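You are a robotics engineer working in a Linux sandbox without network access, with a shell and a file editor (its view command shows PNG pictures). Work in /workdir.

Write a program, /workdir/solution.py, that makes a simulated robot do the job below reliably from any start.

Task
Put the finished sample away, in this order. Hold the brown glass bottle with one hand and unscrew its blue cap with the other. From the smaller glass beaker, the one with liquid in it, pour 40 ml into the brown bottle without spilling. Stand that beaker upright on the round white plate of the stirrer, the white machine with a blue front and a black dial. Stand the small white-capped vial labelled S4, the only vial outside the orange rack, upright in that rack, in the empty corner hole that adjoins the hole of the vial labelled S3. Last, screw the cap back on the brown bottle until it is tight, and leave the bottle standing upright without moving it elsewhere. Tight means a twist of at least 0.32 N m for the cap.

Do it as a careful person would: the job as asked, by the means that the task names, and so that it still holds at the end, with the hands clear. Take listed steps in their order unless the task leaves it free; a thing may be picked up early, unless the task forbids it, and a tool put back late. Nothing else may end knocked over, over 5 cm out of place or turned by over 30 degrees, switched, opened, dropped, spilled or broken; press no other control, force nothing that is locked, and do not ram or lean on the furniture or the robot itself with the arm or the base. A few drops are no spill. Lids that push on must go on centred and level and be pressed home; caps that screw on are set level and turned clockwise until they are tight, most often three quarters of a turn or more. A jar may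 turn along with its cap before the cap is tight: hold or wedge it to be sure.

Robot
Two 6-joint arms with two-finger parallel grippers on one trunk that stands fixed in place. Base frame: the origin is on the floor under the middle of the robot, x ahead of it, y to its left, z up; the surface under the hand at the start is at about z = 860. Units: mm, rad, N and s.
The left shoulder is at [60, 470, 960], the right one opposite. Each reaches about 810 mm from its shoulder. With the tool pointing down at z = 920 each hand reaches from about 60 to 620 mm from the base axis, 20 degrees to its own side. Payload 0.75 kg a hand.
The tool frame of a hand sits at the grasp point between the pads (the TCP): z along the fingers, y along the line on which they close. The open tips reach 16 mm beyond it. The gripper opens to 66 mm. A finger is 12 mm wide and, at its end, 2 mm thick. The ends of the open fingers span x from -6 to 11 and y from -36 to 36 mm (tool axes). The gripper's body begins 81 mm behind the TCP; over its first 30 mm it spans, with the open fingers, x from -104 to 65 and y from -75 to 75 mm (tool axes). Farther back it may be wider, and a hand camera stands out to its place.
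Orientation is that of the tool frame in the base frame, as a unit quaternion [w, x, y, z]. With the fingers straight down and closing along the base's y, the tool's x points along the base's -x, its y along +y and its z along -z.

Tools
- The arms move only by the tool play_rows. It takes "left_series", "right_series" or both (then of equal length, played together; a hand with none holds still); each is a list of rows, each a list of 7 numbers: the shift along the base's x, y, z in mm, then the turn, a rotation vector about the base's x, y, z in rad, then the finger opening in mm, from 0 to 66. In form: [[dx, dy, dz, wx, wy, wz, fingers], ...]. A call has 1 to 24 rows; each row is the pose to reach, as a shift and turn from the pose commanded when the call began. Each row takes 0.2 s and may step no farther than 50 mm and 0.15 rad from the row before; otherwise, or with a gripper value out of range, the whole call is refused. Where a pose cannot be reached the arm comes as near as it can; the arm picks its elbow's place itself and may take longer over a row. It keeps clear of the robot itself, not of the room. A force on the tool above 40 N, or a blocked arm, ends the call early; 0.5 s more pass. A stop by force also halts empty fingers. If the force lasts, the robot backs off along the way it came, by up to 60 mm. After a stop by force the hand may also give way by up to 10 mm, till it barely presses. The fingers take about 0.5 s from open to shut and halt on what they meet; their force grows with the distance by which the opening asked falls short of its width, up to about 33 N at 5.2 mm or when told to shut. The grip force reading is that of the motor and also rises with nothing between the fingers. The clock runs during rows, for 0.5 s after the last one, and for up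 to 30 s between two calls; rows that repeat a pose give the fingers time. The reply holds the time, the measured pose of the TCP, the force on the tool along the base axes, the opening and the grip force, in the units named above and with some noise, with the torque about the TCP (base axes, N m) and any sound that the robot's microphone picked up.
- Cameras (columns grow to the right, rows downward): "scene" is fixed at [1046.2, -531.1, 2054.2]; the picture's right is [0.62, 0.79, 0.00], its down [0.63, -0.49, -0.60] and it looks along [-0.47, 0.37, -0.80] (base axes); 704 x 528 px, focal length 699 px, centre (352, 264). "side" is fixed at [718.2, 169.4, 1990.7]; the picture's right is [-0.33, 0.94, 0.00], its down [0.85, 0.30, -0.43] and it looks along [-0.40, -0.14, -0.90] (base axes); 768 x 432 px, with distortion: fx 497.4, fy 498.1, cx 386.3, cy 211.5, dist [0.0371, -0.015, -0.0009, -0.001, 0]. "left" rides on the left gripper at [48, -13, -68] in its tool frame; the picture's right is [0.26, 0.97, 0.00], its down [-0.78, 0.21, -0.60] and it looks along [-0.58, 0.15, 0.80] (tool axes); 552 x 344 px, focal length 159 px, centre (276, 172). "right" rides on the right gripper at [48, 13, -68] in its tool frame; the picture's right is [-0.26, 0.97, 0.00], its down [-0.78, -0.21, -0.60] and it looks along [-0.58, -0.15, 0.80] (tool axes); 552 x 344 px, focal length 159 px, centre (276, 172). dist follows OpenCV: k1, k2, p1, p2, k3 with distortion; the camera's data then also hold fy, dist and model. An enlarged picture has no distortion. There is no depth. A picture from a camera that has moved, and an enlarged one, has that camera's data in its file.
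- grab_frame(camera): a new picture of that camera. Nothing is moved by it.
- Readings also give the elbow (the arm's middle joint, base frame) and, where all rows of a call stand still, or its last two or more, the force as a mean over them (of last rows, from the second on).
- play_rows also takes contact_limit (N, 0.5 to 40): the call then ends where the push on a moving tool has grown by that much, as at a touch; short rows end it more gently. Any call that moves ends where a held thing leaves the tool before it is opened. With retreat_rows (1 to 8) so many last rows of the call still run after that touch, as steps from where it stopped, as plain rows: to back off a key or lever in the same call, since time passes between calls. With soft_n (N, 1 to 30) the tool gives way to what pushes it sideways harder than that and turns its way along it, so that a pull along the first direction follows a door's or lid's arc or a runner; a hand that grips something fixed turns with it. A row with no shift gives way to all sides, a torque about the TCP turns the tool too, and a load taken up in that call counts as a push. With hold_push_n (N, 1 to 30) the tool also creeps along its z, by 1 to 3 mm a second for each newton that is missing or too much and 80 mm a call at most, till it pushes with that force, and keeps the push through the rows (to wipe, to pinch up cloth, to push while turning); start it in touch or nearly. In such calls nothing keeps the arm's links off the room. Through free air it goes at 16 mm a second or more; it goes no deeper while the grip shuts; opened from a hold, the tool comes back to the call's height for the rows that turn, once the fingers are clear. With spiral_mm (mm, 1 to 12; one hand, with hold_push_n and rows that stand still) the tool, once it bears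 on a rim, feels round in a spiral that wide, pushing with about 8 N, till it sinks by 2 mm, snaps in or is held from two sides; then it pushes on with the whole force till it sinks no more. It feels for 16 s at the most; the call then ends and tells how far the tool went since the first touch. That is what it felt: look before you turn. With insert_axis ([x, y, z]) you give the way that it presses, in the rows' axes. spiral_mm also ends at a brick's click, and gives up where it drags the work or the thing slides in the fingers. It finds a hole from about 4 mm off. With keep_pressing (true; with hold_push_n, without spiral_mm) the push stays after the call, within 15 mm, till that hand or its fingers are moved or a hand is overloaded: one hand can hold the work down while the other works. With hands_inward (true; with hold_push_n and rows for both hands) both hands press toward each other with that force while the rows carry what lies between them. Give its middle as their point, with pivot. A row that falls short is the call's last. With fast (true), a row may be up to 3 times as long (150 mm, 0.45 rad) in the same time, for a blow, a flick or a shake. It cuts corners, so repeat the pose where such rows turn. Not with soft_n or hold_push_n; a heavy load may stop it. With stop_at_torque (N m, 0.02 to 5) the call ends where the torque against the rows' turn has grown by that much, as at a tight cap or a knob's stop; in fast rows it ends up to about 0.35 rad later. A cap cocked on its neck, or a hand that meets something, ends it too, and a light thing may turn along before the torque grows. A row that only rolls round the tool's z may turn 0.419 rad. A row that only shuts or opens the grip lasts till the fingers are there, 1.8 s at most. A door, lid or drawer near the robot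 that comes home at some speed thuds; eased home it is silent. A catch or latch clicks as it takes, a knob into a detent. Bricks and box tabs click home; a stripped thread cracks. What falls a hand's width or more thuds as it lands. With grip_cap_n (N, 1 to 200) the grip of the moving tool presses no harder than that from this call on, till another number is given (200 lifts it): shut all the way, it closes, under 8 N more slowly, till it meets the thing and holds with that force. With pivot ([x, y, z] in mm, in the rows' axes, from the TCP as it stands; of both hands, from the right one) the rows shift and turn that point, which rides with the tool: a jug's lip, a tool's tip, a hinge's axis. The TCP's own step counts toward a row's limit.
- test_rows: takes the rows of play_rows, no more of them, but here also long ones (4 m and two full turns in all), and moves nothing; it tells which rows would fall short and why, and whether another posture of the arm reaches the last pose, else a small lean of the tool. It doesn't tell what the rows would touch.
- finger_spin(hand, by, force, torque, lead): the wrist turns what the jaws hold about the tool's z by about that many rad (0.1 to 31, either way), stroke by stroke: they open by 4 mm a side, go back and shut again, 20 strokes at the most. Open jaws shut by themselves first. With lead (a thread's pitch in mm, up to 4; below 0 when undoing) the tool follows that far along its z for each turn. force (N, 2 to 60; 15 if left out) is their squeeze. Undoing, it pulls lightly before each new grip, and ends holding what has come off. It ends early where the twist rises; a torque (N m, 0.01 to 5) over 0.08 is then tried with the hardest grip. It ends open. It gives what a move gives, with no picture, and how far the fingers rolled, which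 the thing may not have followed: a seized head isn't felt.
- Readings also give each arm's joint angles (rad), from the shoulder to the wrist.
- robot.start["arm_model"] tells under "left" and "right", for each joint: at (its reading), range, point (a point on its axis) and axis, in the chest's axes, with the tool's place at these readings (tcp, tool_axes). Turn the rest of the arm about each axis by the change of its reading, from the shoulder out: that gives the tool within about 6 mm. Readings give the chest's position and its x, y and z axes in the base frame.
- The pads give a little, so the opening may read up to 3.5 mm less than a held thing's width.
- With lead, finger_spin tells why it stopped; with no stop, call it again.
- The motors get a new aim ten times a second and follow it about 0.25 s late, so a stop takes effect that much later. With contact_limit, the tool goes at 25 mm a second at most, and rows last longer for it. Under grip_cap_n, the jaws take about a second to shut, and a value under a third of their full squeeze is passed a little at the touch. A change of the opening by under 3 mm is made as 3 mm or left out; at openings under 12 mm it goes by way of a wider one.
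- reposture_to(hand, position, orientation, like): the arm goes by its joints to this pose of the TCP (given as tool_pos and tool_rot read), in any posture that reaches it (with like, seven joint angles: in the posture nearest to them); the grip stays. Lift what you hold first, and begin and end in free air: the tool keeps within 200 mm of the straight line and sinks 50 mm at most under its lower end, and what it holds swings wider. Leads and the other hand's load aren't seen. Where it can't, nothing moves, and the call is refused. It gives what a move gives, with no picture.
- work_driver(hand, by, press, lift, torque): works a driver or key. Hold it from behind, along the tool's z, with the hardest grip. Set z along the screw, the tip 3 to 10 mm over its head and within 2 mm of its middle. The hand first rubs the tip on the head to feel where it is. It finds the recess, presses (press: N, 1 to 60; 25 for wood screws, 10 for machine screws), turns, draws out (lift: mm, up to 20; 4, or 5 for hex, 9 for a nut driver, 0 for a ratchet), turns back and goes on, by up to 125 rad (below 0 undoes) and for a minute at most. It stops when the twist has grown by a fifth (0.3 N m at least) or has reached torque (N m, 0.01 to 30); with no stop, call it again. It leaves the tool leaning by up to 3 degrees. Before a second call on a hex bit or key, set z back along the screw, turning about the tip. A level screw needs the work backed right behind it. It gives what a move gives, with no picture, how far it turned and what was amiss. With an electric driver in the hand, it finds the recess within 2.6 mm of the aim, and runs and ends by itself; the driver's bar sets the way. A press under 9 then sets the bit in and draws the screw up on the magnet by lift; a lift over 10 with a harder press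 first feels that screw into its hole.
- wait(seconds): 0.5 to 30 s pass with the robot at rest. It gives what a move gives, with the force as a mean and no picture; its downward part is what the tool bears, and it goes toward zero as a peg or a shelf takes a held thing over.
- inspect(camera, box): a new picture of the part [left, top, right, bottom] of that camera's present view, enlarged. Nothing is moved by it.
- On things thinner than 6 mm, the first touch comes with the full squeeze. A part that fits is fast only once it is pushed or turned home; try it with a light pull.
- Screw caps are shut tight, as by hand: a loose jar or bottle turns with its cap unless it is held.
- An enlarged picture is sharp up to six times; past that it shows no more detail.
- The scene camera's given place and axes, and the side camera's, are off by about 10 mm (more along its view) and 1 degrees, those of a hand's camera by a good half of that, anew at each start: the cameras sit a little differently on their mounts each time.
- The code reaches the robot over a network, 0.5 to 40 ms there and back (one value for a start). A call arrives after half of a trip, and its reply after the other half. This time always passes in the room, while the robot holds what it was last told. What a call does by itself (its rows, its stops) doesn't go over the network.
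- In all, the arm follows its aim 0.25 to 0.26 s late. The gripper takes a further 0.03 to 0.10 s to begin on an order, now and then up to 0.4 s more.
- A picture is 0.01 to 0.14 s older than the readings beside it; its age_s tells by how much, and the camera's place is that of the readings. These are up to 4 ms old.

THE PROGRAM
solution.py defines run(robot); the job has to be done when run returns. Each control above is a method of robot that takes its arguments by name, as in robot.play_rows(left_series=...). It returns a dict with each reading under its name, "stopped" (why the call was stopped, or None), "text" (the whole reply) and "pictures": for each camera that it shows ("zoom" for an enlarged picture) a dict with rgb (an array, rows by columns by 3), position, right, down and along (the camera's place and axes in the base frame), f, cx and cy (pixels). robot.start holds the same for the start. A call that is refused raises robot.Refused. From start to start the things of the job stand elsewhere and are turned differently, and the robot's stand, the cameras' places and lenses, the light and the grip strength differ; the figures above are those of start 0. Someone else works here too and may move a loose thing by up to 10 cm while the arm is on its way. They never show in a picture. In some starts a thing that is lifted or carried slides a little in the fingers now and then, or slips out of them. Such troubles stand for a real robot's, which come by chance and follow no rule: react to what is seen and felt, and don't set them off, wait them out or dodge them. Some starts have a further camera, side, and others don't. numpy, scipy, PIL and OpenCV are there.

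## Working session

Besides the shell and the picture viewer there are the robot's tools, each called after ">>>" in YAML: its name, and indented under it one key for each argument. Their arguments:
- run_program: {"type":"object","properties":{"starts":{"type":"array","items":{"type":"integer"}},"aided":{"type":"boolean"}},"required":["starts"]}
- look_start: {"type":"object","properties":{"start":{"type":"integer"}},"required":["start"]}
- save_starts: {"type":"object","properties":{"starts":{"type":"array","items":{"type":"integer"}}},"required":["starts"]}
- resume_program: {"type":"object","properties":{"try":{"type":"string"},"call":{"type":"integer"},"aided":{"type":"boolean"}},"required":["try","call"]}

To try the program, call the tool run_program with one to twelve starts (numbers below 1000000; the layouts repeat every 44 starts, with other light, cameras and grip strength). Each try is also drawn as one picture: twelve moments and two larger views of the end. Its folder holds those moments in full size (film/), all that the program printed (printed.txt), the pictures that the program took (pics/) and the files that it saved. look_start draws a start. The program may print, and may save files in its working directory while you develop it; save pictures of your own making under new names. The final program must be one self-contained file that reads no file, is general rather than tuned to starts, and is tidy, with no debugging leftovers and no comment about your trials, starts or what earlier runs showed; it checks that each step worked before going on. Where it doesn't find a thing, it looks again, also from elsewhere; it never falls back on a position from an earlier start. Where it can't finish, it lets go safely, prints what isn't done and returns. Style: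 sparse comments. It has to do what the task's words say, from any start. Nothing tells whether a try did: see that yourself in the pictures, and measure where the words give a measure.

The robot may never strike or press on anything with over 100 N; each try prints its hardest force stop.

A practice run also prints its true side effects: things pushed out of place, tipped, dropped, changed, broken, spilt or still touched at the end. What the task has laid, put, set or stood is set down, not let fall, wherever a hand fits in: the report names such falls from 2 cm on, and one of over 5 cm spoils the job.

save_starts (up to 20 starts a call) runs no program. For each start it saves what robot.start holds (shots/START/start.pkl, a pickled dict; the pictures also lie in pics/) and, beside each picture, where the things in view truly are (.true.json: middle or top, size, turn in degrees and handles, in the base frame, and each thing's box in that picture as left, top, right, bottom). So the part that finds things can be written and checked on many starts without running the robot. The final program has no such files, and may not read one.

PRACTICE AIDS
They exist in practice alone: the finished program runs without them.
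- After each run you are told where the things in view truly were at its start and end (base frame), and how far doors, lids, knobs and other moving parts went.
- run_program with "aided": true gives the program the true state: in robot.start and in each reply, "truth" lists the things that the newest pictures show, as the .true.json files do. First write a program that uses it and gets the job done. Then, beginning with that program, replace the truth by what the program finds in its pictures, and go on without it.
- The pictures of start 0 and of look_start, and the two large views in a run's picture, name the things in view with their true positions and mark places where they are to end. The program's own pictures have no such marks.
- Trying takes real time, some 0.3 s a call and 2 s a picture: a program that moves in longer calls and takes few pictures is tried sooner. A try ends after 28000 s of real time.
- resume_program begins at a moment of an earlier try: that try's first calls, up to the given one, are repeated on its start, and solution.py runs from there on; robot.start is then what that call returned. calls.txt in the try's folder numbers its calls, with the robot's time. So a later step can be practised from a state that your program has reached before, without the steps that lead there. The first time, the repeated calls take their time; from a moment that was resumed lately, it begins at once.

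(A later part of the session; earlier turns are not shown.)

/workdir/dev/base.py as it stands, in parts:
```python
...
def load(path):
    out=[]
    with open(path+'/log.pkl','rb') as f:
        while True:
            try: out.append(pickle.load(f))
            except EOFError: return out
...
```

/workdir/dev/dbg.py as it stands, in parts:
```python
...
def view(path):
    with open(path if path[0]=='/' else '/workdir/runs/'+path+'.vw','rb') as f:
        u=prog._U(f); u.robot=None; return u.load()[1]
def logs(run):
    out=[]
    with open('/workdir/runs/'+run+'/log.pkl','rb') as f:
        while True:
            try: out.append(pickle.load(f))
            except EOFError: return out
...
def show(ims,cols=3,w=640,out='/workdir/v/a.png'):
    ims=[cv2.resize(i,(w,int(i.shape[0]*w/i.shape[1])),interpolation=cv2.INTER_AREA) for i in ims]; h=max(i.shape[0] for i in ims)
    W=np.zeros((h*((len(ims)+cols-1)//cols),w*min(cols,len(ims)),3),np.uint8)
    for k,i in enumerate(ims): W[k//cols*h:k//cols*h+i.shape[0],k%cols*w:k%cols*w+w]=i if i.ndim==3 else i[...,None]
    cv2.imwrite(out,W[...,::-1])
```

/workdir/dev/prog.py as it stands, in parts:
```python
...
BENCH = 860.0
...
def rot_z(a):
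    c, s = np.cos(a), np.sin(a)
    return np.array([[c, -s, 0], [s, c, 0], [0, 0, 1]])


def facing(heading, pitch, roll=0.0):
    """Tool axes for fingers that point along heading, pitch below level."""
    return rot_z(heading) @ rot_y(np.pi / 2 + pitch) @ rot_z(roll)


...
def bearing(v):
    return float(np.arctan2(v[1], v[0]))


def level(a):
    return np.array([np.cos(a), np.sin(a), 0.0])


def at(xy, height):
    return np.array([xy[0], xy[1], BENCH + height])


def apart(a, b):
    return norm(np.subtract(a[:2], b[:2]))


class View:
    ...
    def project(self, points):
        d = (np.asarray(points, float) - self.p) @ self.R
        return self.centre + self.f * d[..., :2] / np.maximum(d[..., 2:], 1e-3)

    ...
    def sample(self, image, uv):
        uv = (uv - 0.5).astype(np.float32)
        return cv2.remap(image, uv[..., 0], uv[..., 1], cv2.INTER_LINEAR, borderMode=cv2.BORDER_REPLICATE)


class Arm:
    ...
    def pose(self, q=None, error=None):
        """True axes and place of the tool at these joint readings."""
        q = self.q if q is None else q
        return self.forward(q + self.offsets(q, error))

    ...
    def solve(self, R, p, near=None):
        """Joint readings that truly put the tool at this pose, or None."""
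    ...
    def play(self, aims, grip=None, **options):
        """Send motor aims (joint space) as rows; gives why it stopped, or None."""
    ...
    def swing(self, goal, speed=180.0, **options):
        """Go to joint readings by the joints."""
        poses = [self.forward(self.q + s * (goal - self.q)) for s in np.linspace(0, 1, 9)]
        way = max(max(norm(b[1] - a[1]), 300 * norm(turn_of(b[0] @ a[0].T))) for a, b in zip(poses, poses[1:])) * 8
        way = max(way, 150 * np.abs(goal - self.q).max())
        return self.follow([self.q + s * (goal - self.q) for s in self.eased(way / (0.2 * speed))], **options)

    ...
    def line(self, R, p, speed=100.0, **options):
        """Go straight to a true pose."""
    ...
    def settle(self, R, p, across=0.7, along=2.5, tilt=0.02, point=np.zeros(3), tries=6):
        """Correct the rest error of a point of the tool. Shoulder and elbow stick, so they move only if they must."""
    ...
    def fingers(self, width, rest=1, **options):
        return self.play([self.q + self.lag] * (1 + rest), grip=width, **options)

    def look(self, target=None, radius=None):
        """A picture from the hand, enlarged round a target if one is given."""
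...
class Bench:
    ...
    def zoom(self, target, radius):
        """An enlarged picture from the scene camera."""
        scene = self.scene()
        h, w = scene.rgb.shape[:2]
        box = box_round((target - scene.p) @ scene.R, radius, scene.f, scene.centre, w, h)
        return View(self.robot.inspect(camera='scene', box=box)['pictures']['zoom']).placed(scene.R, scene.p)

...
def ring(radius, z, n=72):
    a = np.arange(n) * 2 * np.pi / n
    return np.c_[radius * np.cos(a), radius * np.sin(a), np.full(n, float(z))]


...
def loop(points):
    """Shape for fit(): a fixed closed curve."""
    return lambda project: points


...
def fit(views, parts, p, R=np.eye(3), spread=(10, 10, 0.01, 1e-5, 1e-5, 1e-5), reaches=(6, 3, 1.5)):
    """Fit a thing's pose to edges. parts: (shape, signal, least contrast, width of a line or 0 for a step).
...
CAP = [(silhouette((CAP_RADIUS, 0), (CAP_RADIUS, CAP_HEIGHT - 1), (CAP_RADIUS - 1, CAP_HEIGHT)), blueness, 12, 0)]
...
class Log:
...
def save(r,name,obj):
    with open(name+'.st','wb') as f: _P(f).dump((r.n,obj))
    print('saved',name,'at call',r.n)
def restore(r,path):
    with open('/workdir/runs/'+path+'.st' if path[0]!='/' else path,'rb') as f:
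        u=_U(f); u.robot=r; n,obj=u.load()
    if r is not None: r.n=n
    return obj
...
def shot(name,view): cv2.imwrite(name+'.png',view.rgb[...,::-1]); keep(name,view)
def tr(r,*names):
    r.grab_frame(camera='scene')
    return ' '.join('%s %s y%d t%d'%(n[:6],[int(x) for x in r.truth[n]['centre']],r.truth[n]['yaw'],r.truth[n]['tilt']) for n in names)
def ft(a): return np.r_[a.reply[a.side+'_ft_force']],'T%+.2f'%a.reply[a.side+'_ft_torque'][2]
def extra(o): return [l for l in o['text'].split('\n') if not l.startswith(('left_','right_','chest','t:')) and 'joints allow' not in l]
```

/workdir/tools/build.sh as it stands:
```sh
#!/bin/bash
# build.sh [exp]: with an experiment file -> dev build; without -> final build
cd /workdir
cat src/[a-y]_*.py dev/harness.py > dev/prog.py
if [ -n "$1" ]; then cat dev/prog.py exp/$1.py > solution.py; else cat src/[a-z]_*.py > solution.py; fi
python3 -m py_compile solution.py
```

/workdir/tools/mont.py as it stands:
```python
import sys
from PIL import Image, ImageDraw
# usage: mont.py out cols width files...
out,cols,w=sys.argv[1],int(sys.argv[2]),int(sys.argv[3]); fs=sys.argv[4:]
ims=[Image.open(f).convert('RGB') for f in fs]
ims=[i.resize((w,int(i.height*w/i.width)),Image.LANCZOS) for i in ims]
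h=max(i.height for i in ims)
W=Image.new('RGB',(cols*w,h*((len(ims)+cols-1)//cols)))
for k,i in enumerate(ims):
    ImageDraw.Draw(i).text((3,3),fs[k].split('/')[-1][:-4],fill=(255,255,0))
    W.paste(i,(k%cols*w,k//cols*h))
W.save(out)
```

View /workdir/v/a.png

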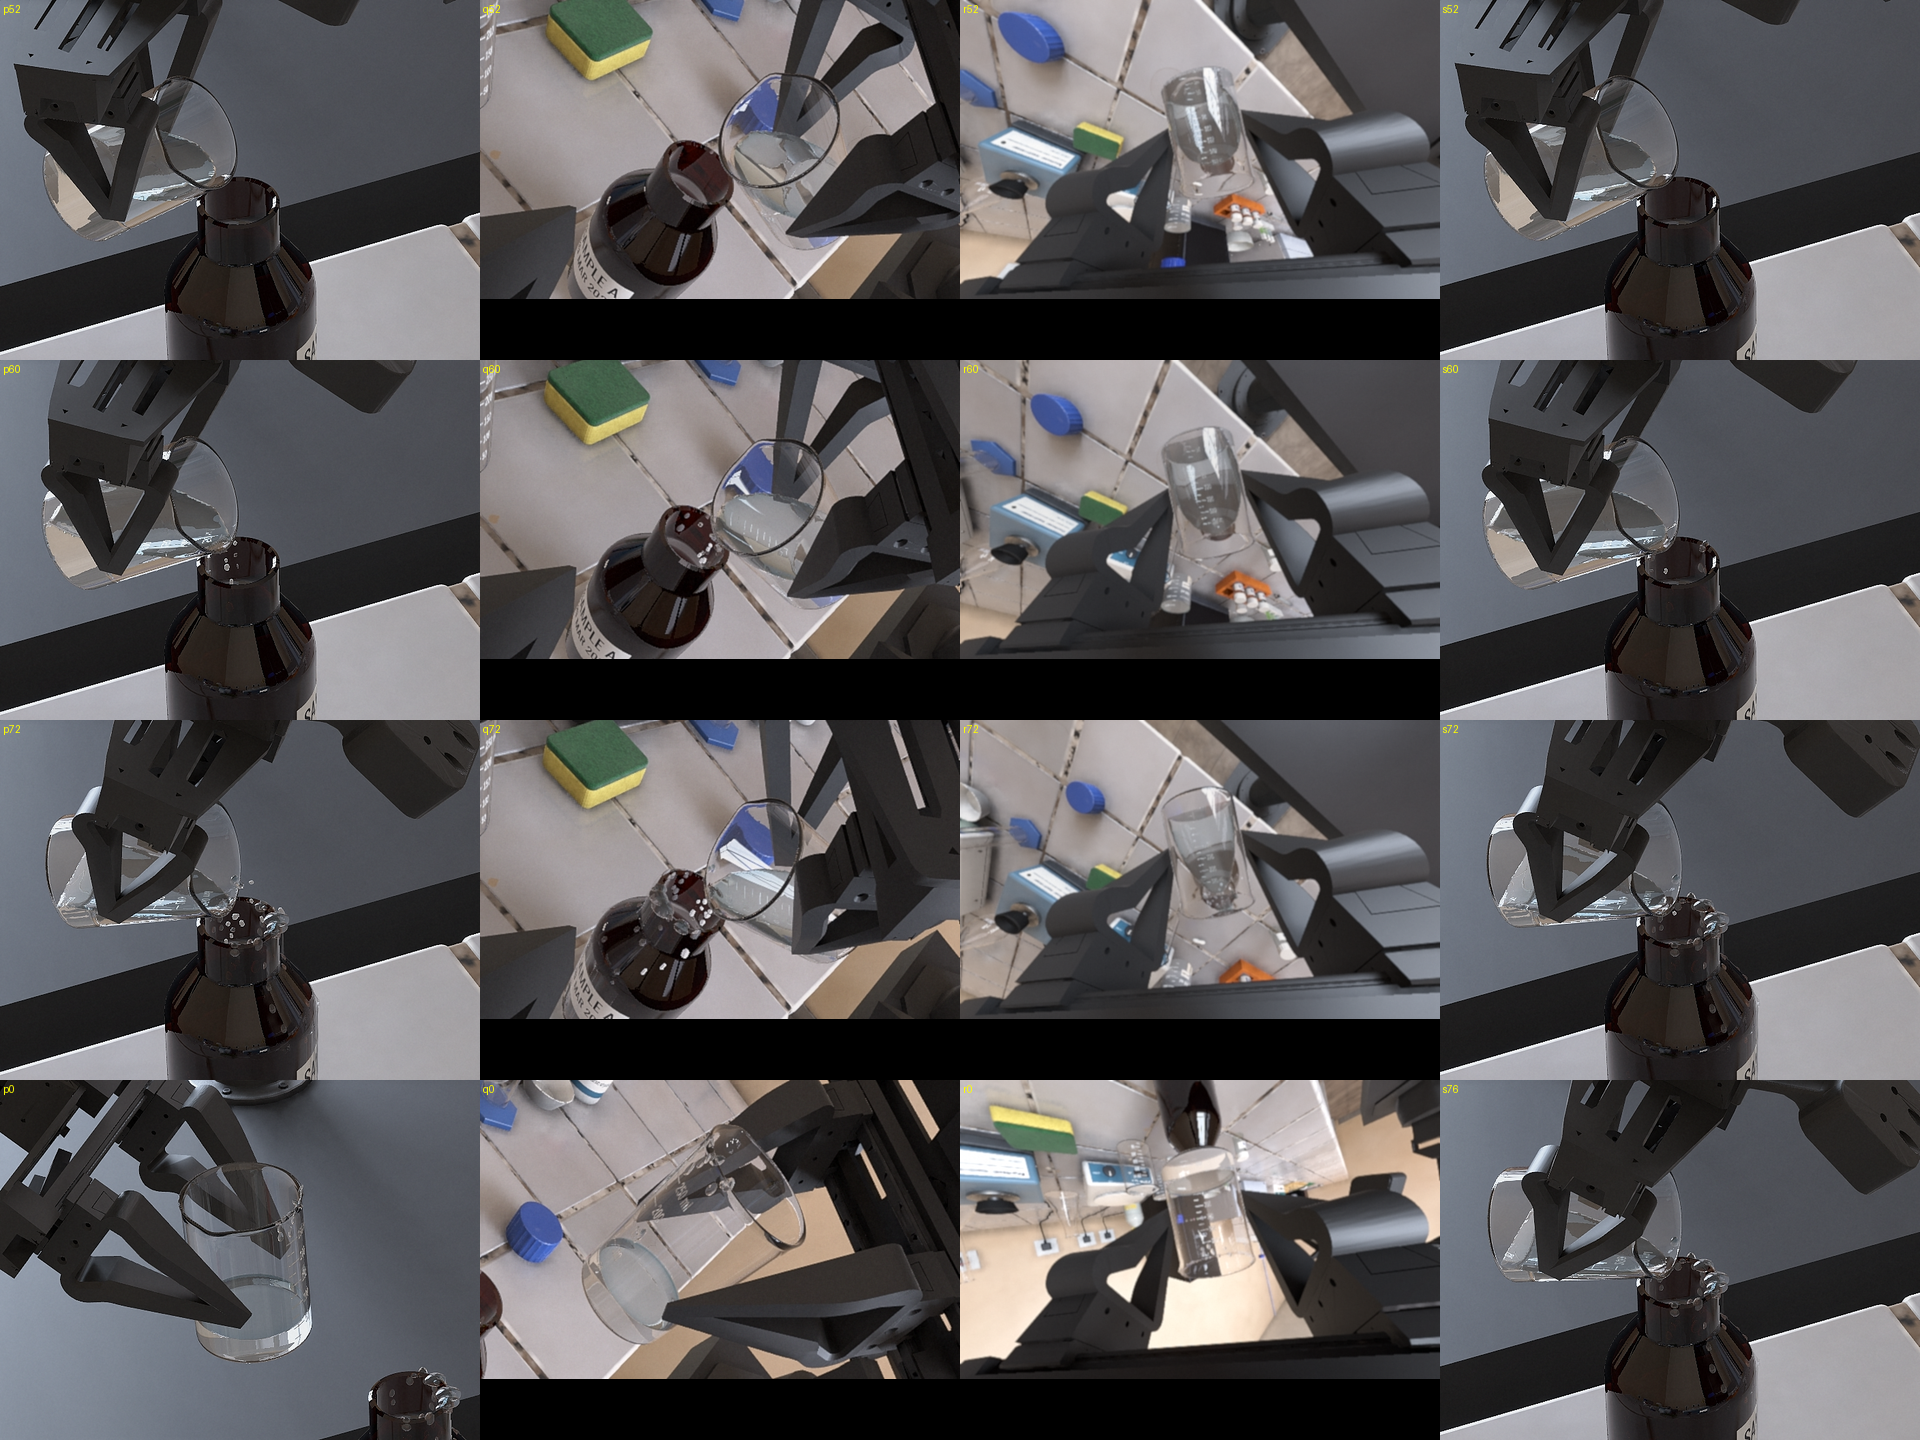

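```bash
cd /workdir; cat tools/tab.py | head -30; cat > tools/tab2.py <<'EOF'
import json,glob,pickle,numpy as np
out={}
for s in range(44):
    T={}
    for f in glob.glob(f'/workdir/shots/{s}/**/*.true.json',recursive=True):
        d=json.load(open(f))
        for t in (d if isinstance(d,list) else d.get('things',d)):
            T.setdefault(t['name'],{})[tuple(np.round(t.get('centre',t.get('top',[0,0,0]))))]=t
    out[s]=T
    st=pickle.load(open(f'/workdir/shots/{s}/start.pkl','rb'))
    g=lambda n:[list(map(int,k[:2])) for k in T.get(n,{})]
    P=g('stirrer plate'); B=g('lab bottle'); K=g('small beaker'); H=g('vial rack back third hole')
    print(s,'P',P[0] if P else None,'dR',int(np.hypot(P[0][0]-60,P[0][1]+470)) if P else None,'B',B[0] if B else None,'K',K[0] if K else None,'H',H[0] if H else None,'cam',np.round(st['pictures']['scene']['position']).astype(int).tolist(),int(st['pictures']['scene']['f']),int(st['chest position'][2]))
pickle.dump(out,open('/workdir/dev/layouts.pkl','wb'))
EOF
python3 tools/tab2.py
```

```text
import json,pickle,os,glob
for i in range(15,60):
    if not os.path.exists(f'shots/{i}'): continue
    T={}
    for f in glob.glob(f'shots/{i}/pics/*.true.json'):
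        for t in json.load(open(f))['things']: T[t['name']]=t
    s=pickle.load(open(f'shots/{i}/start.pkl','rb'))
    def p(n):
        t=T.get(n)
        if not t: return '--'
        c=t.get('centre',t.get('top'))
        return '%d %d'%tuple(c[:2])
    h=[n for n in T if 'rack' in n]
    print(i,'B',p('lab bottle'),'sb',p('small beaker'),T['small beaker']['yaw'],'mb',p('medium beaker'),'pl',p('stirrer plate'),'v',p('sample vial'),(h[0][10:-5],p(h[0]),T[h[0]]['yaw']) if h else '','' if 'side' in s['pictures'] else 'noside', 'cam',s['pictures']['scene']['position'].round())
0 P [700, -220] dR 687 B [338, -192] K [437, -277] H [583, 34] cam [1046, -531, 2054] 699 960
1 P [700, -120] dR 729 B [392, -81] K [436, -212] H [583, 134] cam [666, -389, 1796] 580 960
2 P [700, -220] dR 687 B [403, -85] K [438, -301] H [583, 34] cam [232, 574, 1835] 725 960
3 P [650, -220] dR 640 B [377, -133] K [330, -295] H [533, 34] cam [-6, -924, 1746] 725 960
4 P [700, -120] dR 729 B [412, -63] K [386, -207] H [583, 134] cam [459, -725, 1690] 655 960
5 P [650, -270] dR 622 B [329, -216] K [371, -355] H [533, -16] cam [-284, -394, 1567] 669 960
6 P [700, -220] dR 687 B [439, -91] K [441, -309] H [583, 34] cam [295, 617, 1796] 725 960
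7 P [650, -270] dR 622 B [352, -205] K [368, -353] H [533, -16] cam [634, -617, 1716] 566 960
8 P [700, -170] dR 706 B [344, -157] K [407, -262] H [583, 84] cam [713, -587, 1646] 619 960
9 P [700, -120] dR 729 B [362, -53] K [412, -175] H [583, 134] cam [799, -365, 1764] 510 959
10 P [700, -170] dR 706 B [316, -110] K [415, -247] H [583, 84] cam [1112, -457, 2016] 687 960
11 P [700, -120] dR 729 B [425, -2] K [435, -213] H [583, 134] cam [196, -606, 1766] 724 959
12 P [700, -120] dR 729 B [349, -109] K [377, -206] H [583, 134] cam [1067, -398, 1631] 545 960
13 P [700, -120] dR 729 B [439, 2] K [418, -193] H [583, 134] cam [1174, -382, 1588] 609 960
14 P [700, -120] dR 729 B [358, 28] K [430, -183] H [583, 134] cam [533, -742, 2137] 725 960
15 P [700, -120] dR 729 B [361, -63] K [419, -216] H None cam [466, 635, 1821] 725 959
16 P [700, -120] dR 729 B [376, -5] K [378, -202] H [583, 134] cam [-104, -579, 1585] 721 959
17 P [700, -270] dR 670 B [346, -135] K [371, -326] H [583, -16] cam [492, -528, 1858] 511 960
18 P [700, -120] dR 729 B [424, 16] K [365, -187] H [583, 134] cam [365, -744, 1969] 725 960
19 P [700, -120] dR 729 B [332, -63] K [394, -194] H [583, 134] cam [80, 618, 1783] 592 959
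20 P [700, -220] dR 687 B [397, -78] K [399, -312] H [583, 34] cam [868, -585, 2102] 660 960
21 P [700, -220] dR 687 B [439, -117] K [444, -301] H [583, 34] cam [749, -438, 1798] 469 960
22 P [650, -220] dR 640 B [350, -111] K [328, -305] H [533, 34] cam [214, -704, 1556] 607 960
23 P [650, -220] dR 640 B [311, -98] K [339, -278] H [533, 34] cam [806, -407, 1780] 490 960
24 P [700, -120] dR 729 B [365, -113] K [418, -211] H [583, 134] cam [578, -526, 1708] 708 959
25 P [650, -220] dR 640 B [313, -176] K [393, -296] H [533, 34] cam [-376, -361, 2033] 725 960
26 P [700, -220] dR 687 B [399, -188] K [426, -277] H [583, 34] cam [499, -697, 2111] 725 960
27 P [700, -120] dR 729 B [353, -22] K [419, -181] H [583, 134] cam [576, -731, 1645] 689 960
28 P [650, -220] dR 640 B [319, -211] K [350, -299] H [533, 34] cam [812, -433, 1754] 501 960
29 P [700, -220] dR 687 B [429, -120] K [412, -286] H [583, 34] cam [294, 628, 1803] 725 960
30 P [700, -220] dR 687 B [413, -125] K [382, -310] H [583, 34] cam [1210, -729, 1727] 725 959
31 P [700, -220] dR 687 B [471, -73] K [437, -286] H [583, 34] cam [328, -561, 1720] 571 960
32 P [700, -170] dR 706 B [409, -59] K [377, -263] H [583, 84] cam [467, -582, 1832] 725 960
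33 P [700, -120] dR 729 B [367, -64] K [418, -192] H [583, 134] cam [571, -752, 1626] 725 959
34 P [700, -120] dR 729 B [393, -78] K [416, -184] H [583, 134] cam [868, -209, 1813] 495 959
35 P [650, -270] dR 622 B [369, -206] K [320, -325] H [533, -16] cam [600, -552, 1788] 672 960
36 P [650, -220] dR 640 B [342, -143] K [313, -295] H [533, 34] cam [925, -452, 1645] 502 960
37 P [700, -220] dR 687 B [348, -92] K [436, -285] H [583, 34] cam [289, 651, 1828] 725 959
38 P [700, -170] dR 706 B [388, -103] K [435, -264] H [583, 84] cam [593, -584, 1683] 556 960
39 P [700, -120] dR 729 B [394, -67] K [380, -207] H [583, 134] cam [1056, -494, 1603] 575 959
40 P [700, -120] dR 729 B [393, -50] K [373, -190] H [583, 134] cam [769, -372, 1768] 502 960
41 P [700, -220] dR 687 B [372, -98] K [406, -291] H [583, 34] cam [880, -366, 1789] 483 960
42 P [700, -120] dR 729 B [352, -61] K [422, -186] H [583, 134] cam [837, -408, 1706] 508 959
43 P [750, -220] dR 733 B [413, -87] K [429, -295] H [633, 34] cam [663, -490, 1822] 575 959
```

```bash
cd /workdir; cat > exp/e7.py <<'EOF'
def run(robot):
    r=Log(robot); b,L,Rt,B,K,Rg,pg=restore(r,'013_start12/poured')
    print(L.limits.round(2).tolist())
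    off=np.array([-3,7,0.])
    L.swing(L.solve(facing(-.6,.9),at((330,250),250)))
    PL=at((700,-120),70)+off
    shot('plate_s',b.zoom(PL,90)); shot('rack_s',b.zoom(at((562,175),30),80)); shot('vial_s',b.zoom(at((400,100),30),50))
    h=bearing(PL-Rt.base); M=rot_z(h-np.radians(15))
    def tool(foot): return M@Rg,foot+M@(pg-at(K,0))
    Rt.line(*tool(at((400,-220),150)),speed=80)
    Rt.line(*tool(PL+[0,0,80]-60*level(h)),speed=80); shot('plate_r',Rt.look())
    Rt.line(*tool(PL+[0,0,20]),speed=50); Rt.settle(*tool(PL+[0,0,20])); shot('plate_r2',Rt.look())
    for z in (10,6,3,0,-3,-6):
        Rt.line(*tool(PL+[0,0,z]),speed=15); print(z,Rt.pose()[1]-tool(PL)[1],*ft(Rt),tr(r,'small beaker'),r.truth['small beaker']['foot_top_z'])
    Rt.line(*Rt.pose(),speed=15); Rt.fingers(66,rest=3); R,p=Rt.pose(); Rt.line(R,p-60*R[:,2]+[0,0,20],speed=60); shot('plate_r3',Rt.look()); Rt.line(R,p-150*R[:,2]+[0,0,60])
    print(tr(r,'small beaker'))
    Rt.swing(Rt.solve(facing(.3,1.2),at((330,-380),280)))
    save(r,'stood',(b,L,Rt,B))
    H=at((583,134),0)+off; V=at((400,100),0)+off
    for name,T in (('h',H),('v',V)):
        R=facing(bearing(T-L.base)+.25,np.radians(50),np.pi)
        q=L.solve(R,at(T,170)-30*R[:,2]); print(name,q.round(2).tolist())
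        L.swing(q); shot(name+'0',L.look()); shot(name+'1',L.look(at(T,40),80))
        L.line(R,at(T,100)); shot(name+'2',L.look()); shot(name+'3',L.look(at(T,40),50))
        L.line(R,at(T,170)-30*R[:,2])
    save(r,'overvial',(b,L,Rt,B))
EOF
tools/build.sh e7
```

```text
(no output)
```

>>> resume_program:
  try: "013_start12"
  call: 242
  aided: true

```text
start 12: the program ran to its end; ended at 380 s after 49 calls; force stops 0; side effects: none; picture: runs/014_start12/film.png
truly, at the start (base frame, mm): lab bottle middle [349.0, -109.0, 928.0], turned 161.0 degrees; small beaker middle [377.0, -206.0, 896.0], turned 101.0 degrees; stirrer plate top [700.0, -120.0, 930.0], turned -90.0 degrees; sample vial middle [400.0, 100.0, 888.0], turned -90.0 degrees; vial rack back third hole top [583.0, 134.0, 864.0], turned -87.0 degrees; measuring cylinder middle [540.0, -440.0, 985.0], turned -90.0 degrees; jar lid middle [535.0, -620.0, 929.0], turned -100.0 degrees; weighing dish middle [538.0, -535.0, 871.0], turned -90.0 degrees; fluorescence detector zero key middle [601.0, 641.0, 992.0], slid to -0.0 (shut 0.0, open 1.0); salt jar middle [535.0, -620.0, 896.0], turned -100.0 degrees; glass syringe middle [537.0, 374.0, 865.0], turned 86.0 degrees; cap middle [349.0, -109.0, 989.0], turned 161.0 degrees; fluorescence detector read key middle [601.0, 641.0, 961.0], slid to -0.0 (shut 0.0, open 1.0); cell lid middle [694.0, 511.0, 1059.0], turned to -0.0 degrees (shut 0.0, open 120.0); bottle cap middle [560.0, -735.0, 983.0], turned -80.0 degrees; mixer cup middle [630.0, -330.0, 951.0], slid to -0.0 (shut 0.0, open 4.0)
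truly, at the end (base frame, mm): lab bottle middle [347.0, -111.0, 928.0], turned 163.0 degrees; small beaker middle [701.0, -120.0, 966.0], turned 114.0 degrees; stirrer plate top [700.0, -120.0, 930.0], turned -90.0 degrees; sample vial middle [400.0, 100.0, 888.0], turned -90.0 degrees; vial rack back third hole top [583.0, 134.0, 864.0], turned -87.0 degrees; vial cap middle [400.0, 100.0, 914.0], turned -90.0 degrees; vial cap middle [541.0, 132.0, 918.0], turned -84.0 degrees; vial cap middle [539.0, 174.0, 918.0], turned -92.0 degrees; vial cap middle [537.0, 216.0, 918.0], turned -100.0 degrees; sample vial middle [541.0, 132.0, 892.0], turned -84.0 degrees; sample vial middle [539.0, 174.0, 892.0], turned -92.0 degrees; vial cap middle [581.0, 176.0, 918.0], turned -76.0 degrees; sample vial middle [537.0, 216.0, 892.0], turned -100.0 degrees; vial rack middle [560.0, 175.0, 873.0], turned -87.0 degrees; sample vial middle [581.0, 176.0, 892.0], turned -76.0 degrees; stir bar middle [538.0, -11.0, 864.0], turned -70.0 degrees
truly, parts that move: fluorescence detector zero key slides from 0 (shut) to 1 (open) mm: -0 at the start, -0 to -0 on the way, -0 at the end; fluorescence detector read key slides from 0 (shut) to 1 (open) mm: -0 at the start, -0 to -0 on the way, -0 at the end; cell lid turns from 0 (shut) to 120 (open) degrees: -0 at the start, -0 to -0 on the way, -0 at the end; mixer cup slides from 0 (shut) to 4 (open) mm: -0 at the start, -0 to -0 on the way, -0 at the end; stirrer dial turns from 0 (shut) to 180 (open) degrees: 0 at the start, 0 to 0 on the way, 0 at the end; syringe plunger slides from 0 (shut) to 60 (open) mm: -0 at the start, -0 to -0 on the way, -0 at the end; spare computer power button slides from 0 (shut) to 2 (open) mm: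 -0 at the start, -0 to -0 on the way, -0 at the end
[[-3.05, -1.82, 0.03, -3.05, -1.83, -3.05], [3.05, 1.22, 3.11, 3.05, 2.2, 3.05]]
10 [ 0.7 -0.6  7.5] [30.8 18.1  0.5] T-0.06 small  [702, -122, 972] y114 t0 [937.0, 1008.0]
6 [-0.4 -0.7  3.7] [31.8 19.2  0. ] T+0.02 small  [701, -122, 969] y114 t1 [933.0, 1004.0]
3 [-0.6 -0.6  3.7] [-6.4 -3.7 -3.5] T+0.04 small  [700, -122, 968] y114 t1 [932.0, 1004.0]
0 [-0.2 -0.2  7.6] [-21.5 -13.4  -3.4] T-0.01 small  [700, -121, 973] y114 t1 [937.0, 1009.0]
-3 [-0.4  0.7  1. ] [0.7 0.3 3.4] T+0.01 small  [700, -120, 966] y114 t0 [930.0, 1002.0]
-6 [0.6 1.1 0.5] [-7.8 -4.8  4.6] T+0.05 small  [701, -120, 966] y114 t0 [930.0, 1001.0]
small  [701, -120, 966] y114 t0
saved stood at call 276
h [-0.63, 0.4, 1.18, 0.2, 0.87, 2.71]
v [-0.91, -0.01, 1.76, 0.26, 0.72, 2.61]
saved overvial at call 291
```

```bash
cd /workdir/runs/014_start12; python3 ../../tools/mont.py /workdir/v/a.png 4 480 plate_s.png rack_s.png vial_s.png plate_r.png plate_r2.png plate_r3.png h0.png h1.png h2.png h3.png v0.png v1.png v2.png v3.png
```

```text
(no output)
```

View /workdir/v/a.png

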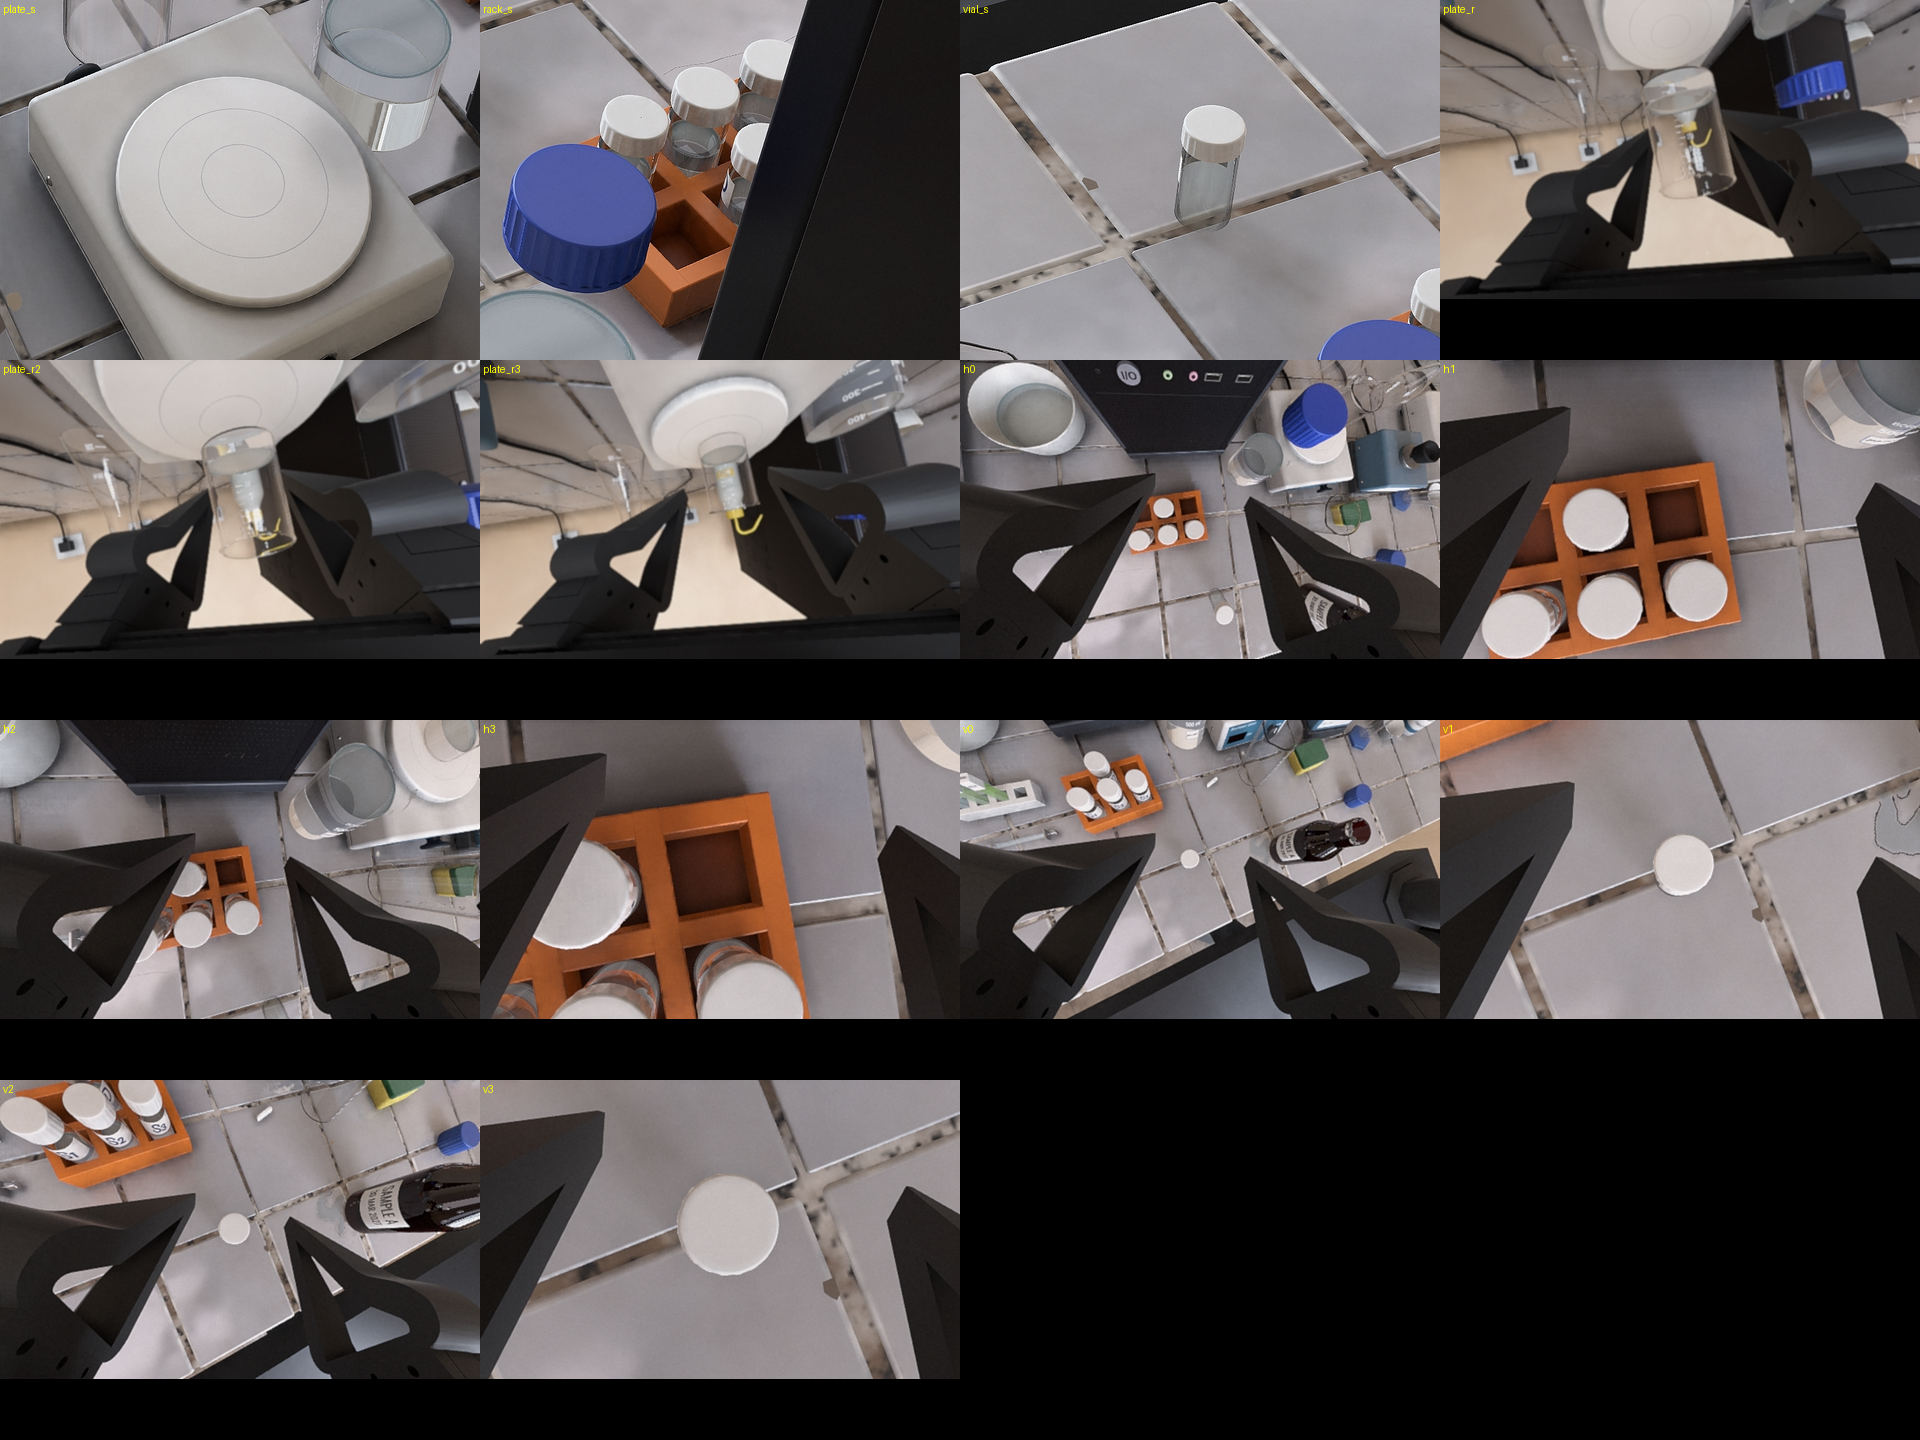

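```bash
cd /workdir; cat > dev/an3.py <<'EOF'
from dbg import *
L=logs('014_start12'); T={}
for l in L:
    for t in l['out'].get('truth',[]): T[t['name']]=t
import pickle
lay=pickle.load(open('/workdir/dev/layouts.pkl','rb'))
for n,d in lay[12].items():
    for k,t in list(d.items())[:1]: print(n,[int(x) for x in k],t.get('size'),t.get('foot_top_z'))
def flat(v,c,h,half=80,s=4):
    a=np.arange(-half,half,1/s); x,y=np.meshgrid(-a,-a,indexing='ij')
    g=np.dstack([c[0]+x,c[1]+y,np.full_like(x,BENCH+h)])
    im=v.sample(v.rgb,v.project(g)).copy()
    for k in range(0,len(a),10*s): im[k,::4]=(0,255,0); im[::4,k]=(0,255,0)
    return im
show([flat(view('014_start12/h1'),(560,180),26),flat(view('014_start12/h3'),(560,180),26),flat(view('014_start12/h1'),(560,180),64)],3,640)
EOF
cd dev; python3 an3.py
```

```text
lab bottle [349, -109, 928] [70.0, 70.0, 136.0] [860.0, 996.0]
small beaker [377, -206, 896] [56.0, 53.0, 71.0] [860.0, 931.0]
stirrer plate [700, -120, 930] [92.0, 92.0] None
sample vial [400, 100, 888] [28.0, 28.0, 57.0] [860.0, 917.0]
vial rack back third hole [583, 134, 864] [32.0, 32.0] None
measuring cylinder [540, -440, 985] [66.0, 57.0, 250.0] [860.0, 1110.0]
jar lid [535, -620, 929] [51.0, 51.0, 15.0] [921.0, 936.0]
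weighing dish [538, -535, 871] [68.0, 65.0, 22.0] [860.0, 882.0]
fluorescence detector zero key [601, 641, 992] None None
salt jar [535, -620, 896] [60.0, 60.0, 73.0] [860.0, 933.0]
glass syringe [537, 374, 865] [135.0, 18.0, 9.0] [860.0, 869.0]
cap [349, -109, 989] [47.0, 47.0, 26.0] [976.0, 1002.0]
fluorescence detector read key [601, 641, 961] None None
cell lid [694, 511, 1059] None None
bottle cap [560, -735, 983] [53.0, 53.0, 25.0] [970.0, 995.0]
mixer cup [630, -330, 951] None None
```

View /workdir/v/a.png

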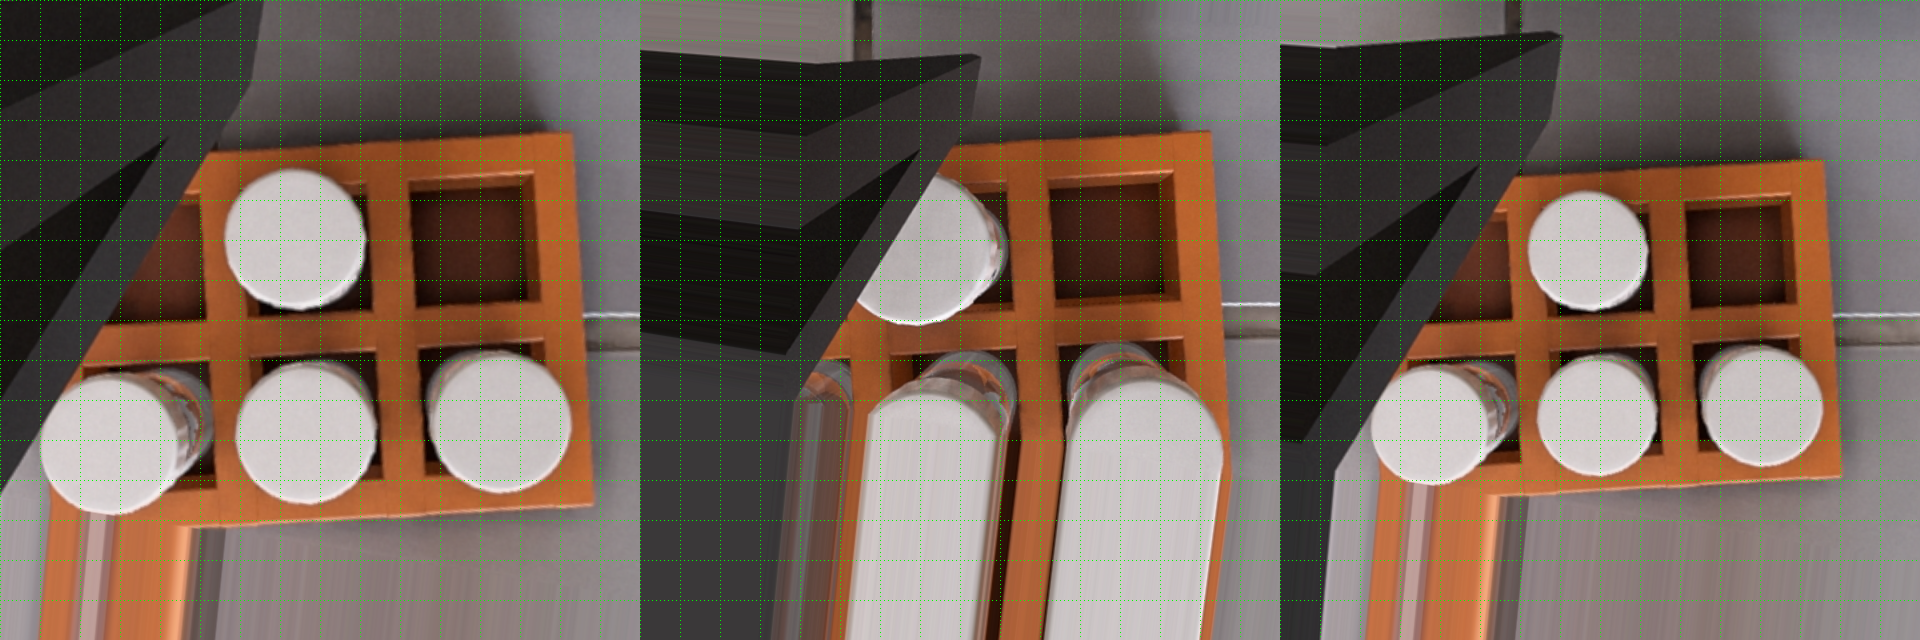

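```bash
cd /workdir; cat > exp/e8.py <<'EOF'
def square(c,half,z,n=10):
    s=(np.arange(n)+.5)/n*2-1; o=np.ones(n)
    return np.c_[half*np.r_[s,o,-s,-o]+c[0],half*np.r_[-o,s,o,-s]+c[1],np.full(4*n,float(z))]
def run(robot):
    r=Log(robot); b,L,Rt,B=restore(r,'014_start12/overvial')
    VIAL=[(loop(ring(14.7,60)),brightness,8,0)]
    V=at((397,107),0); H=at((580.5,141.3),0)
    hv=bearing(V-L.base)+.25; hh=bearing(H-L.base)+.2
    R=facing(hv,np.radians(50),np.pi)
    L.fingers(50); L.line(R,at(V,100)); v=L.look(at(V,60),40); V,_,s=fit([v],VIAL,V); print('V',V,s)
    P=at(V,60)-5*level(hv)
    L.line(R,P+[0,0,15],speed=50); L.line(R,P,speed=30); print(L.settle(R,P),L.pose()[1]-P)
    v=L.look(at(V,60),30); shot('v4',v); print(fit([v],VIAL,V,spread=(5,5,5,1e-5,1e-5,1e-5))[0::2])
    L.fingers(0,rest=4); Rg,pg=L.pose(); print(L.width,pg-P)
    v=L.look(at(V,60),30); shot('v5',v); V2,_,s=fit([v],VIAL,V); print(V2,s); shot('v6',b.zoom(at(V,50),50))
    L.line(Rg,pg+[0,0,90],speed=60)
    M=rot_z(hh-hv)
    def tool(foot): return M@Rg,foot+M@(pg-V2)
    L.line(*tool(at(H,90))); L.line(*tool(at(H,40)),speed=40); print(L.settle(*tool(at(H,36))),L.pose()[1]-tool(at(H,36))[1])
    shot('h4',L.look(at(H,60),70)); shot('h5',b.zoom(at(H,60),60))
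    def vial():
        r.grab_frame(camera='left'); o=r.last if 0 else None
        return ''
    for z in (28,20,12,6,3,0):
        L.line(*tool(at(H,z)),speed=15); o=r.grab_frame(camera='left')
        print(z,L.pose()[1]-tool(at(H,0))[1],*ft(L),[(t['centre'],t['tilt']) for t in o['truth'] if t['name']=='sample vial' and apart(t['centre'],(583,134))<15])
    shot('h6',b.zoom(at(H,60),60)); shot('h7',L.look(at(H,60),70))
    L.line(*L.pose()); L.fingers(38,rest=3); R,p=L.pose(); L.line(R,p+[0,0,40],speed=40); L.line(R,p+[0,0,130]-60*level(hh)); shot('h8',L.look(at(H,60),70))
    # cap
    R=facing(bearing(B-L.base),0); P=at(B,104)-4*R[:,2]
    L.swing(L.solve(facing(bearing(B-L.base),.3),P-120*R[:,2]+[0,0,110]),grip=66); L.line(R,P-70*R[:,2]); L.settle(R,P-70*R[:,2]); shot('b0',L.look(at(B,110),60))
    L.line(R,P,speed=40); L.settle(R,P,across=1.2); L.fingers(0,rest=4); print(L.width,L.pose()[1]-P)
    C=at((395,-340),0); R=facing(bearing(C-Rt.base),np.pi/2)
    Rt.swing(Rt.solve(R,at(C,150))); Rt.line(R,at(C,70)); v=Rt.look(at(C,13),50); shot('c0',v); C,_,s=fit([v],CAP,C); print('C',C,s)
    Rt.line(R,at(C,24),speed=40); Rt.settle(R,at(C,24)); Rt.fingers(0,rest=4); Rg,pg=Rt.pose(); print(Rt.width,pg-C)
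    Rt.line(R,at(C,200)); R=facing(bearing(B-Rt.base),np.pi/2); Rt.line(R,at(B,200)); Rt.line(R,at(B,170),speed=40); Rt.settle(R,at(B,170)); shot('c1',Rt.look(at(B,140),50)); shot('c2',L.look(at(B,140),50))
    save(r,'capover',(b,L,Rt,B))
EOF
tools/build.sh e8
```

```text
(no output)
```

>>> resume_program:
  try: "014_start12"
  call: 291
  aided: true

```text
start 12: the program ran to its end; ended at 452 s after 56 calls; force stops 0; side effects: reagent is still touched; reagent/cap is still touched; picture: runs/015_start12/film.png
truly, at the start (base frame, mm): lab bottle middle [349.0, -109.0, 928.0], turned 161.0 degrees; small beaker middle [377.0, -206.0, 896.0], turned 101.0 degrees; stirrer plate top [700.0, -120.0, 930.0], turned -90.0 degrees; sample vial middle [400.0, 100.0, 888.0], turned -90.0 degrees; vial rack back third hole top [583.0, 134.0, 864.0], turned -87.0 degrees; measuring cylinder middle [540.0, -440.0, 985.0], turned -90.0 degrees; jar lid middle [535.0, -620.0, 929.0], turned -100.0 degrees; weighing dish middle [538.0, -535.0, 871.0], turned -90.0 degrees; fluorescence detector zero key middle [601.0, 641.0, 992.0], slid to -0.0 (shut 0.0, open 1.0); salt jar middle [535.0, -620.0, 896.0], turned -100.0 degrees; glass syringe middle [537.0, 374.0, 865.0], turned 86.0 degrees; cap middle [349.0, -109.0, 989.0], turned 161.0 degrees; fluorescence detector read key middle [601.0, 641.0, 961.0], slid to -0.0 (shut 0.0, open 1.0); cell lid middle [694.0, 511.0, 1059.0], turned to -0.0 degrees (shut 0.0, open 120.0); bottle cap middle [560.0, -735.0, 983.0], turned -80.0 degrees; mixer cup middle [630.0, -330.0, 951.0], slid to -0.0 (shut 0.0, open 4.0)
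truly, at the end (base frame, mm): lab bottle middle [348.0, -112.0, 928.0], turned 162.0 degrees; small beaker middle [701.0, -120.0, 966.0], turned 114.0 degrees; stirrer plate top [700.0, -120.0, 930.0], turned -90.0 degrees; sample vial middle [586.0, 133.0, 892.0], turned -78.0 degrees; vial rack back third hole top [584.0, 134.0, 864.0], turned -87.0 degrees; cap middle [348.0, -110.0, 1023.0], turned 85.0 degrees; medium beaker middle [535.0, -110.0, 907.0], turned -70.0 degrees; stir bar middle [538.0, -11.0, 864.0], turned -70.0 degrees; sponge middle [525.0, -250.0, 873.0]; stirrer dial middle [586.0, -159.0, 894.0], turned to 0.0 degrees (shut 0.0, open 180.0); vial cap middle [542.0, 132.0, 918.0], turned -84.0 degrees; sample vial middle [542.0, 132.0, 892.0], turned -84.0 degrees; bottle cap middle [650.0, 5.0, 1023.0], turned -90.0 degrees; pure water bottle middle [650.0, 5.0, 946.0], turned -90.0 degrees; vial cap middle [586.0, 133.0, 918.0], turned -78.0 degrees; vial cap middle [539.0, 174.0, 918.0], turned -92.0 degrees
truly, parts that move: fluorescence detector zero key slides from 0 (shut) to 1 (open) mm: -0 at the start, -0 to -0 on the way, -0 at the end; fluorescence detector read key slides from 0 (shut) to 1 (open) mm: -0 at the start, -0 to -0 on the way, -0 at the end; cell lid turns from 0 (shut) to 120 (open) degrees: -0 at the start, -0 to -0 on the way, -0 at the end; mixer cup slides from 0 (shut) to 4 (open) mm: -0 at the start, -0 to -0 on the way, -0 at the end; stirrer dial turns from 0 (shut) to 180 (open) degrees: 0 at the start, 0 to 0 on the way, 0 at the end; syringe plunger slides from 0 (shut) to 60 (open) mm: -0 at the start, -0 to -0 on the way, -0 at the end; spare computer power button slides from 0 (shut) to 2 (open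) mm: -0 at the start, -0 to -0 on the way, -0 at the end
V [397.5 106.3 860. ] [1.]
True [-0.3 -0.4 -0.7]
(array([397.7, 105.9, 859.2]), array([0.8]))
28.3 [ 0.6 -0.1 -0.1]
[398.5 105.8 860. ] [0.5]
True [-1.1  0.5  0.6]
28 [-1.3  1.  23.3] [-2.9  1.1  4. ] T+0.04 [([582.0, 135.0, 914.0], 1)]
20 [-0.6 -0.2 17.4] [ 4.1 -2.2  6. ] T+0.12 [([582.0, 134.0, 908.0], 0)]
12 [-1.   0.2  9.3] [ 2.4 -0.3  4.4] T+0.06 [([583.0, 135.0, 900.0], 1)]
6 [ 1.4 -1.   6.8] [-16.6  11.9  -1.4] T-0.03 [([585.0, 133.0, 897.0], 1)]
3 [ 1.5 -1.4  5.1] [ 6.5 -5.8  7.4] T+0.15 [([585.0, 133.0, 896.0], 1)]
0 [ 1.3 -2.2  4.2] [ 13.2 -10.4  12.7] T+0.17 [([585.0, 132.0, 895.0], 2)]
56.1 [-0.1 -0.9  1. ]
C [ 399.7 -340.7  860. ] [0.9]
45.8 [ 0.8  0.9 21.7]
saved capover at call 347
```

```bash
cd /workdir; cat > exp/e9.py <<'EOF'
def run(robot):
    r=Log(robot); b,L,Rt,B=restore(r,'015_start12/capover')
    hd=bearing(B-Rt.base)
    def cap(): 
        r.grab_frame(camera='scene'); t=r.truth['cap']; return t['foot_top_z'][0],int(t['yaw']),t['tilt'],int(r.truth['lab bottle']['yaw'])
    def R(roll): return facing(hd,np.pi/2,roll)
    for z in (160,152,146,142,139,136):
        Rt.line(R(0),at(B,z),speed=15); print(z,Rt.pose()[1]-at(B,0),*ft(Rt),cap())
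    def spin(a,**kw):
        q=Rt.q.copy(); n=int(abs(a)/.1)+1; aims=[q+Rt.lag+[0,0,0,0,0,a*(k+1)/n] for k in range(n)]
        return Rt.play(aims,**kw)
    for stroke in range(4):
        while Rt.q[5]<2.7:
            s=spin(.5 if stroke<2 and abs(Rt.reply['right_ft_torque'][2])<.12 else .15,stop_at_torque=.5); print('%.2f'%Rt.q[5],Rt.pose()[1]-at(B,0),*ft(Rt),cap(),s or '')
            if abs(Rt.reply['right_ft_torque'][2])>.7: break
        if abs(Rt.reply['right_ft_torque'][2])>.7: break
        Rt.line(*Rt.pose()); Rt.fingers(56,rest=2); Rt.line(R(2.7),at(B,143),speed=20); Rt.line(R(0),at(B,143)); Rt.settle(R(0),at(B,142)); Rt.fingers(0,rest=3); print('regrip',cap())
    spin(-.05); Rt.fingers(60,rest=2); print(cap(),extra(Rt.reply)); Rt.line(Rt.pose()[0],at(B,220))
    L.fingers(66,rest=3); Rr,p=L.pose(); L.line(Rr,p-90*Rr[:,2]); print(cap())
EOF
tools/build.sh e9
```

```text
(no output)
```

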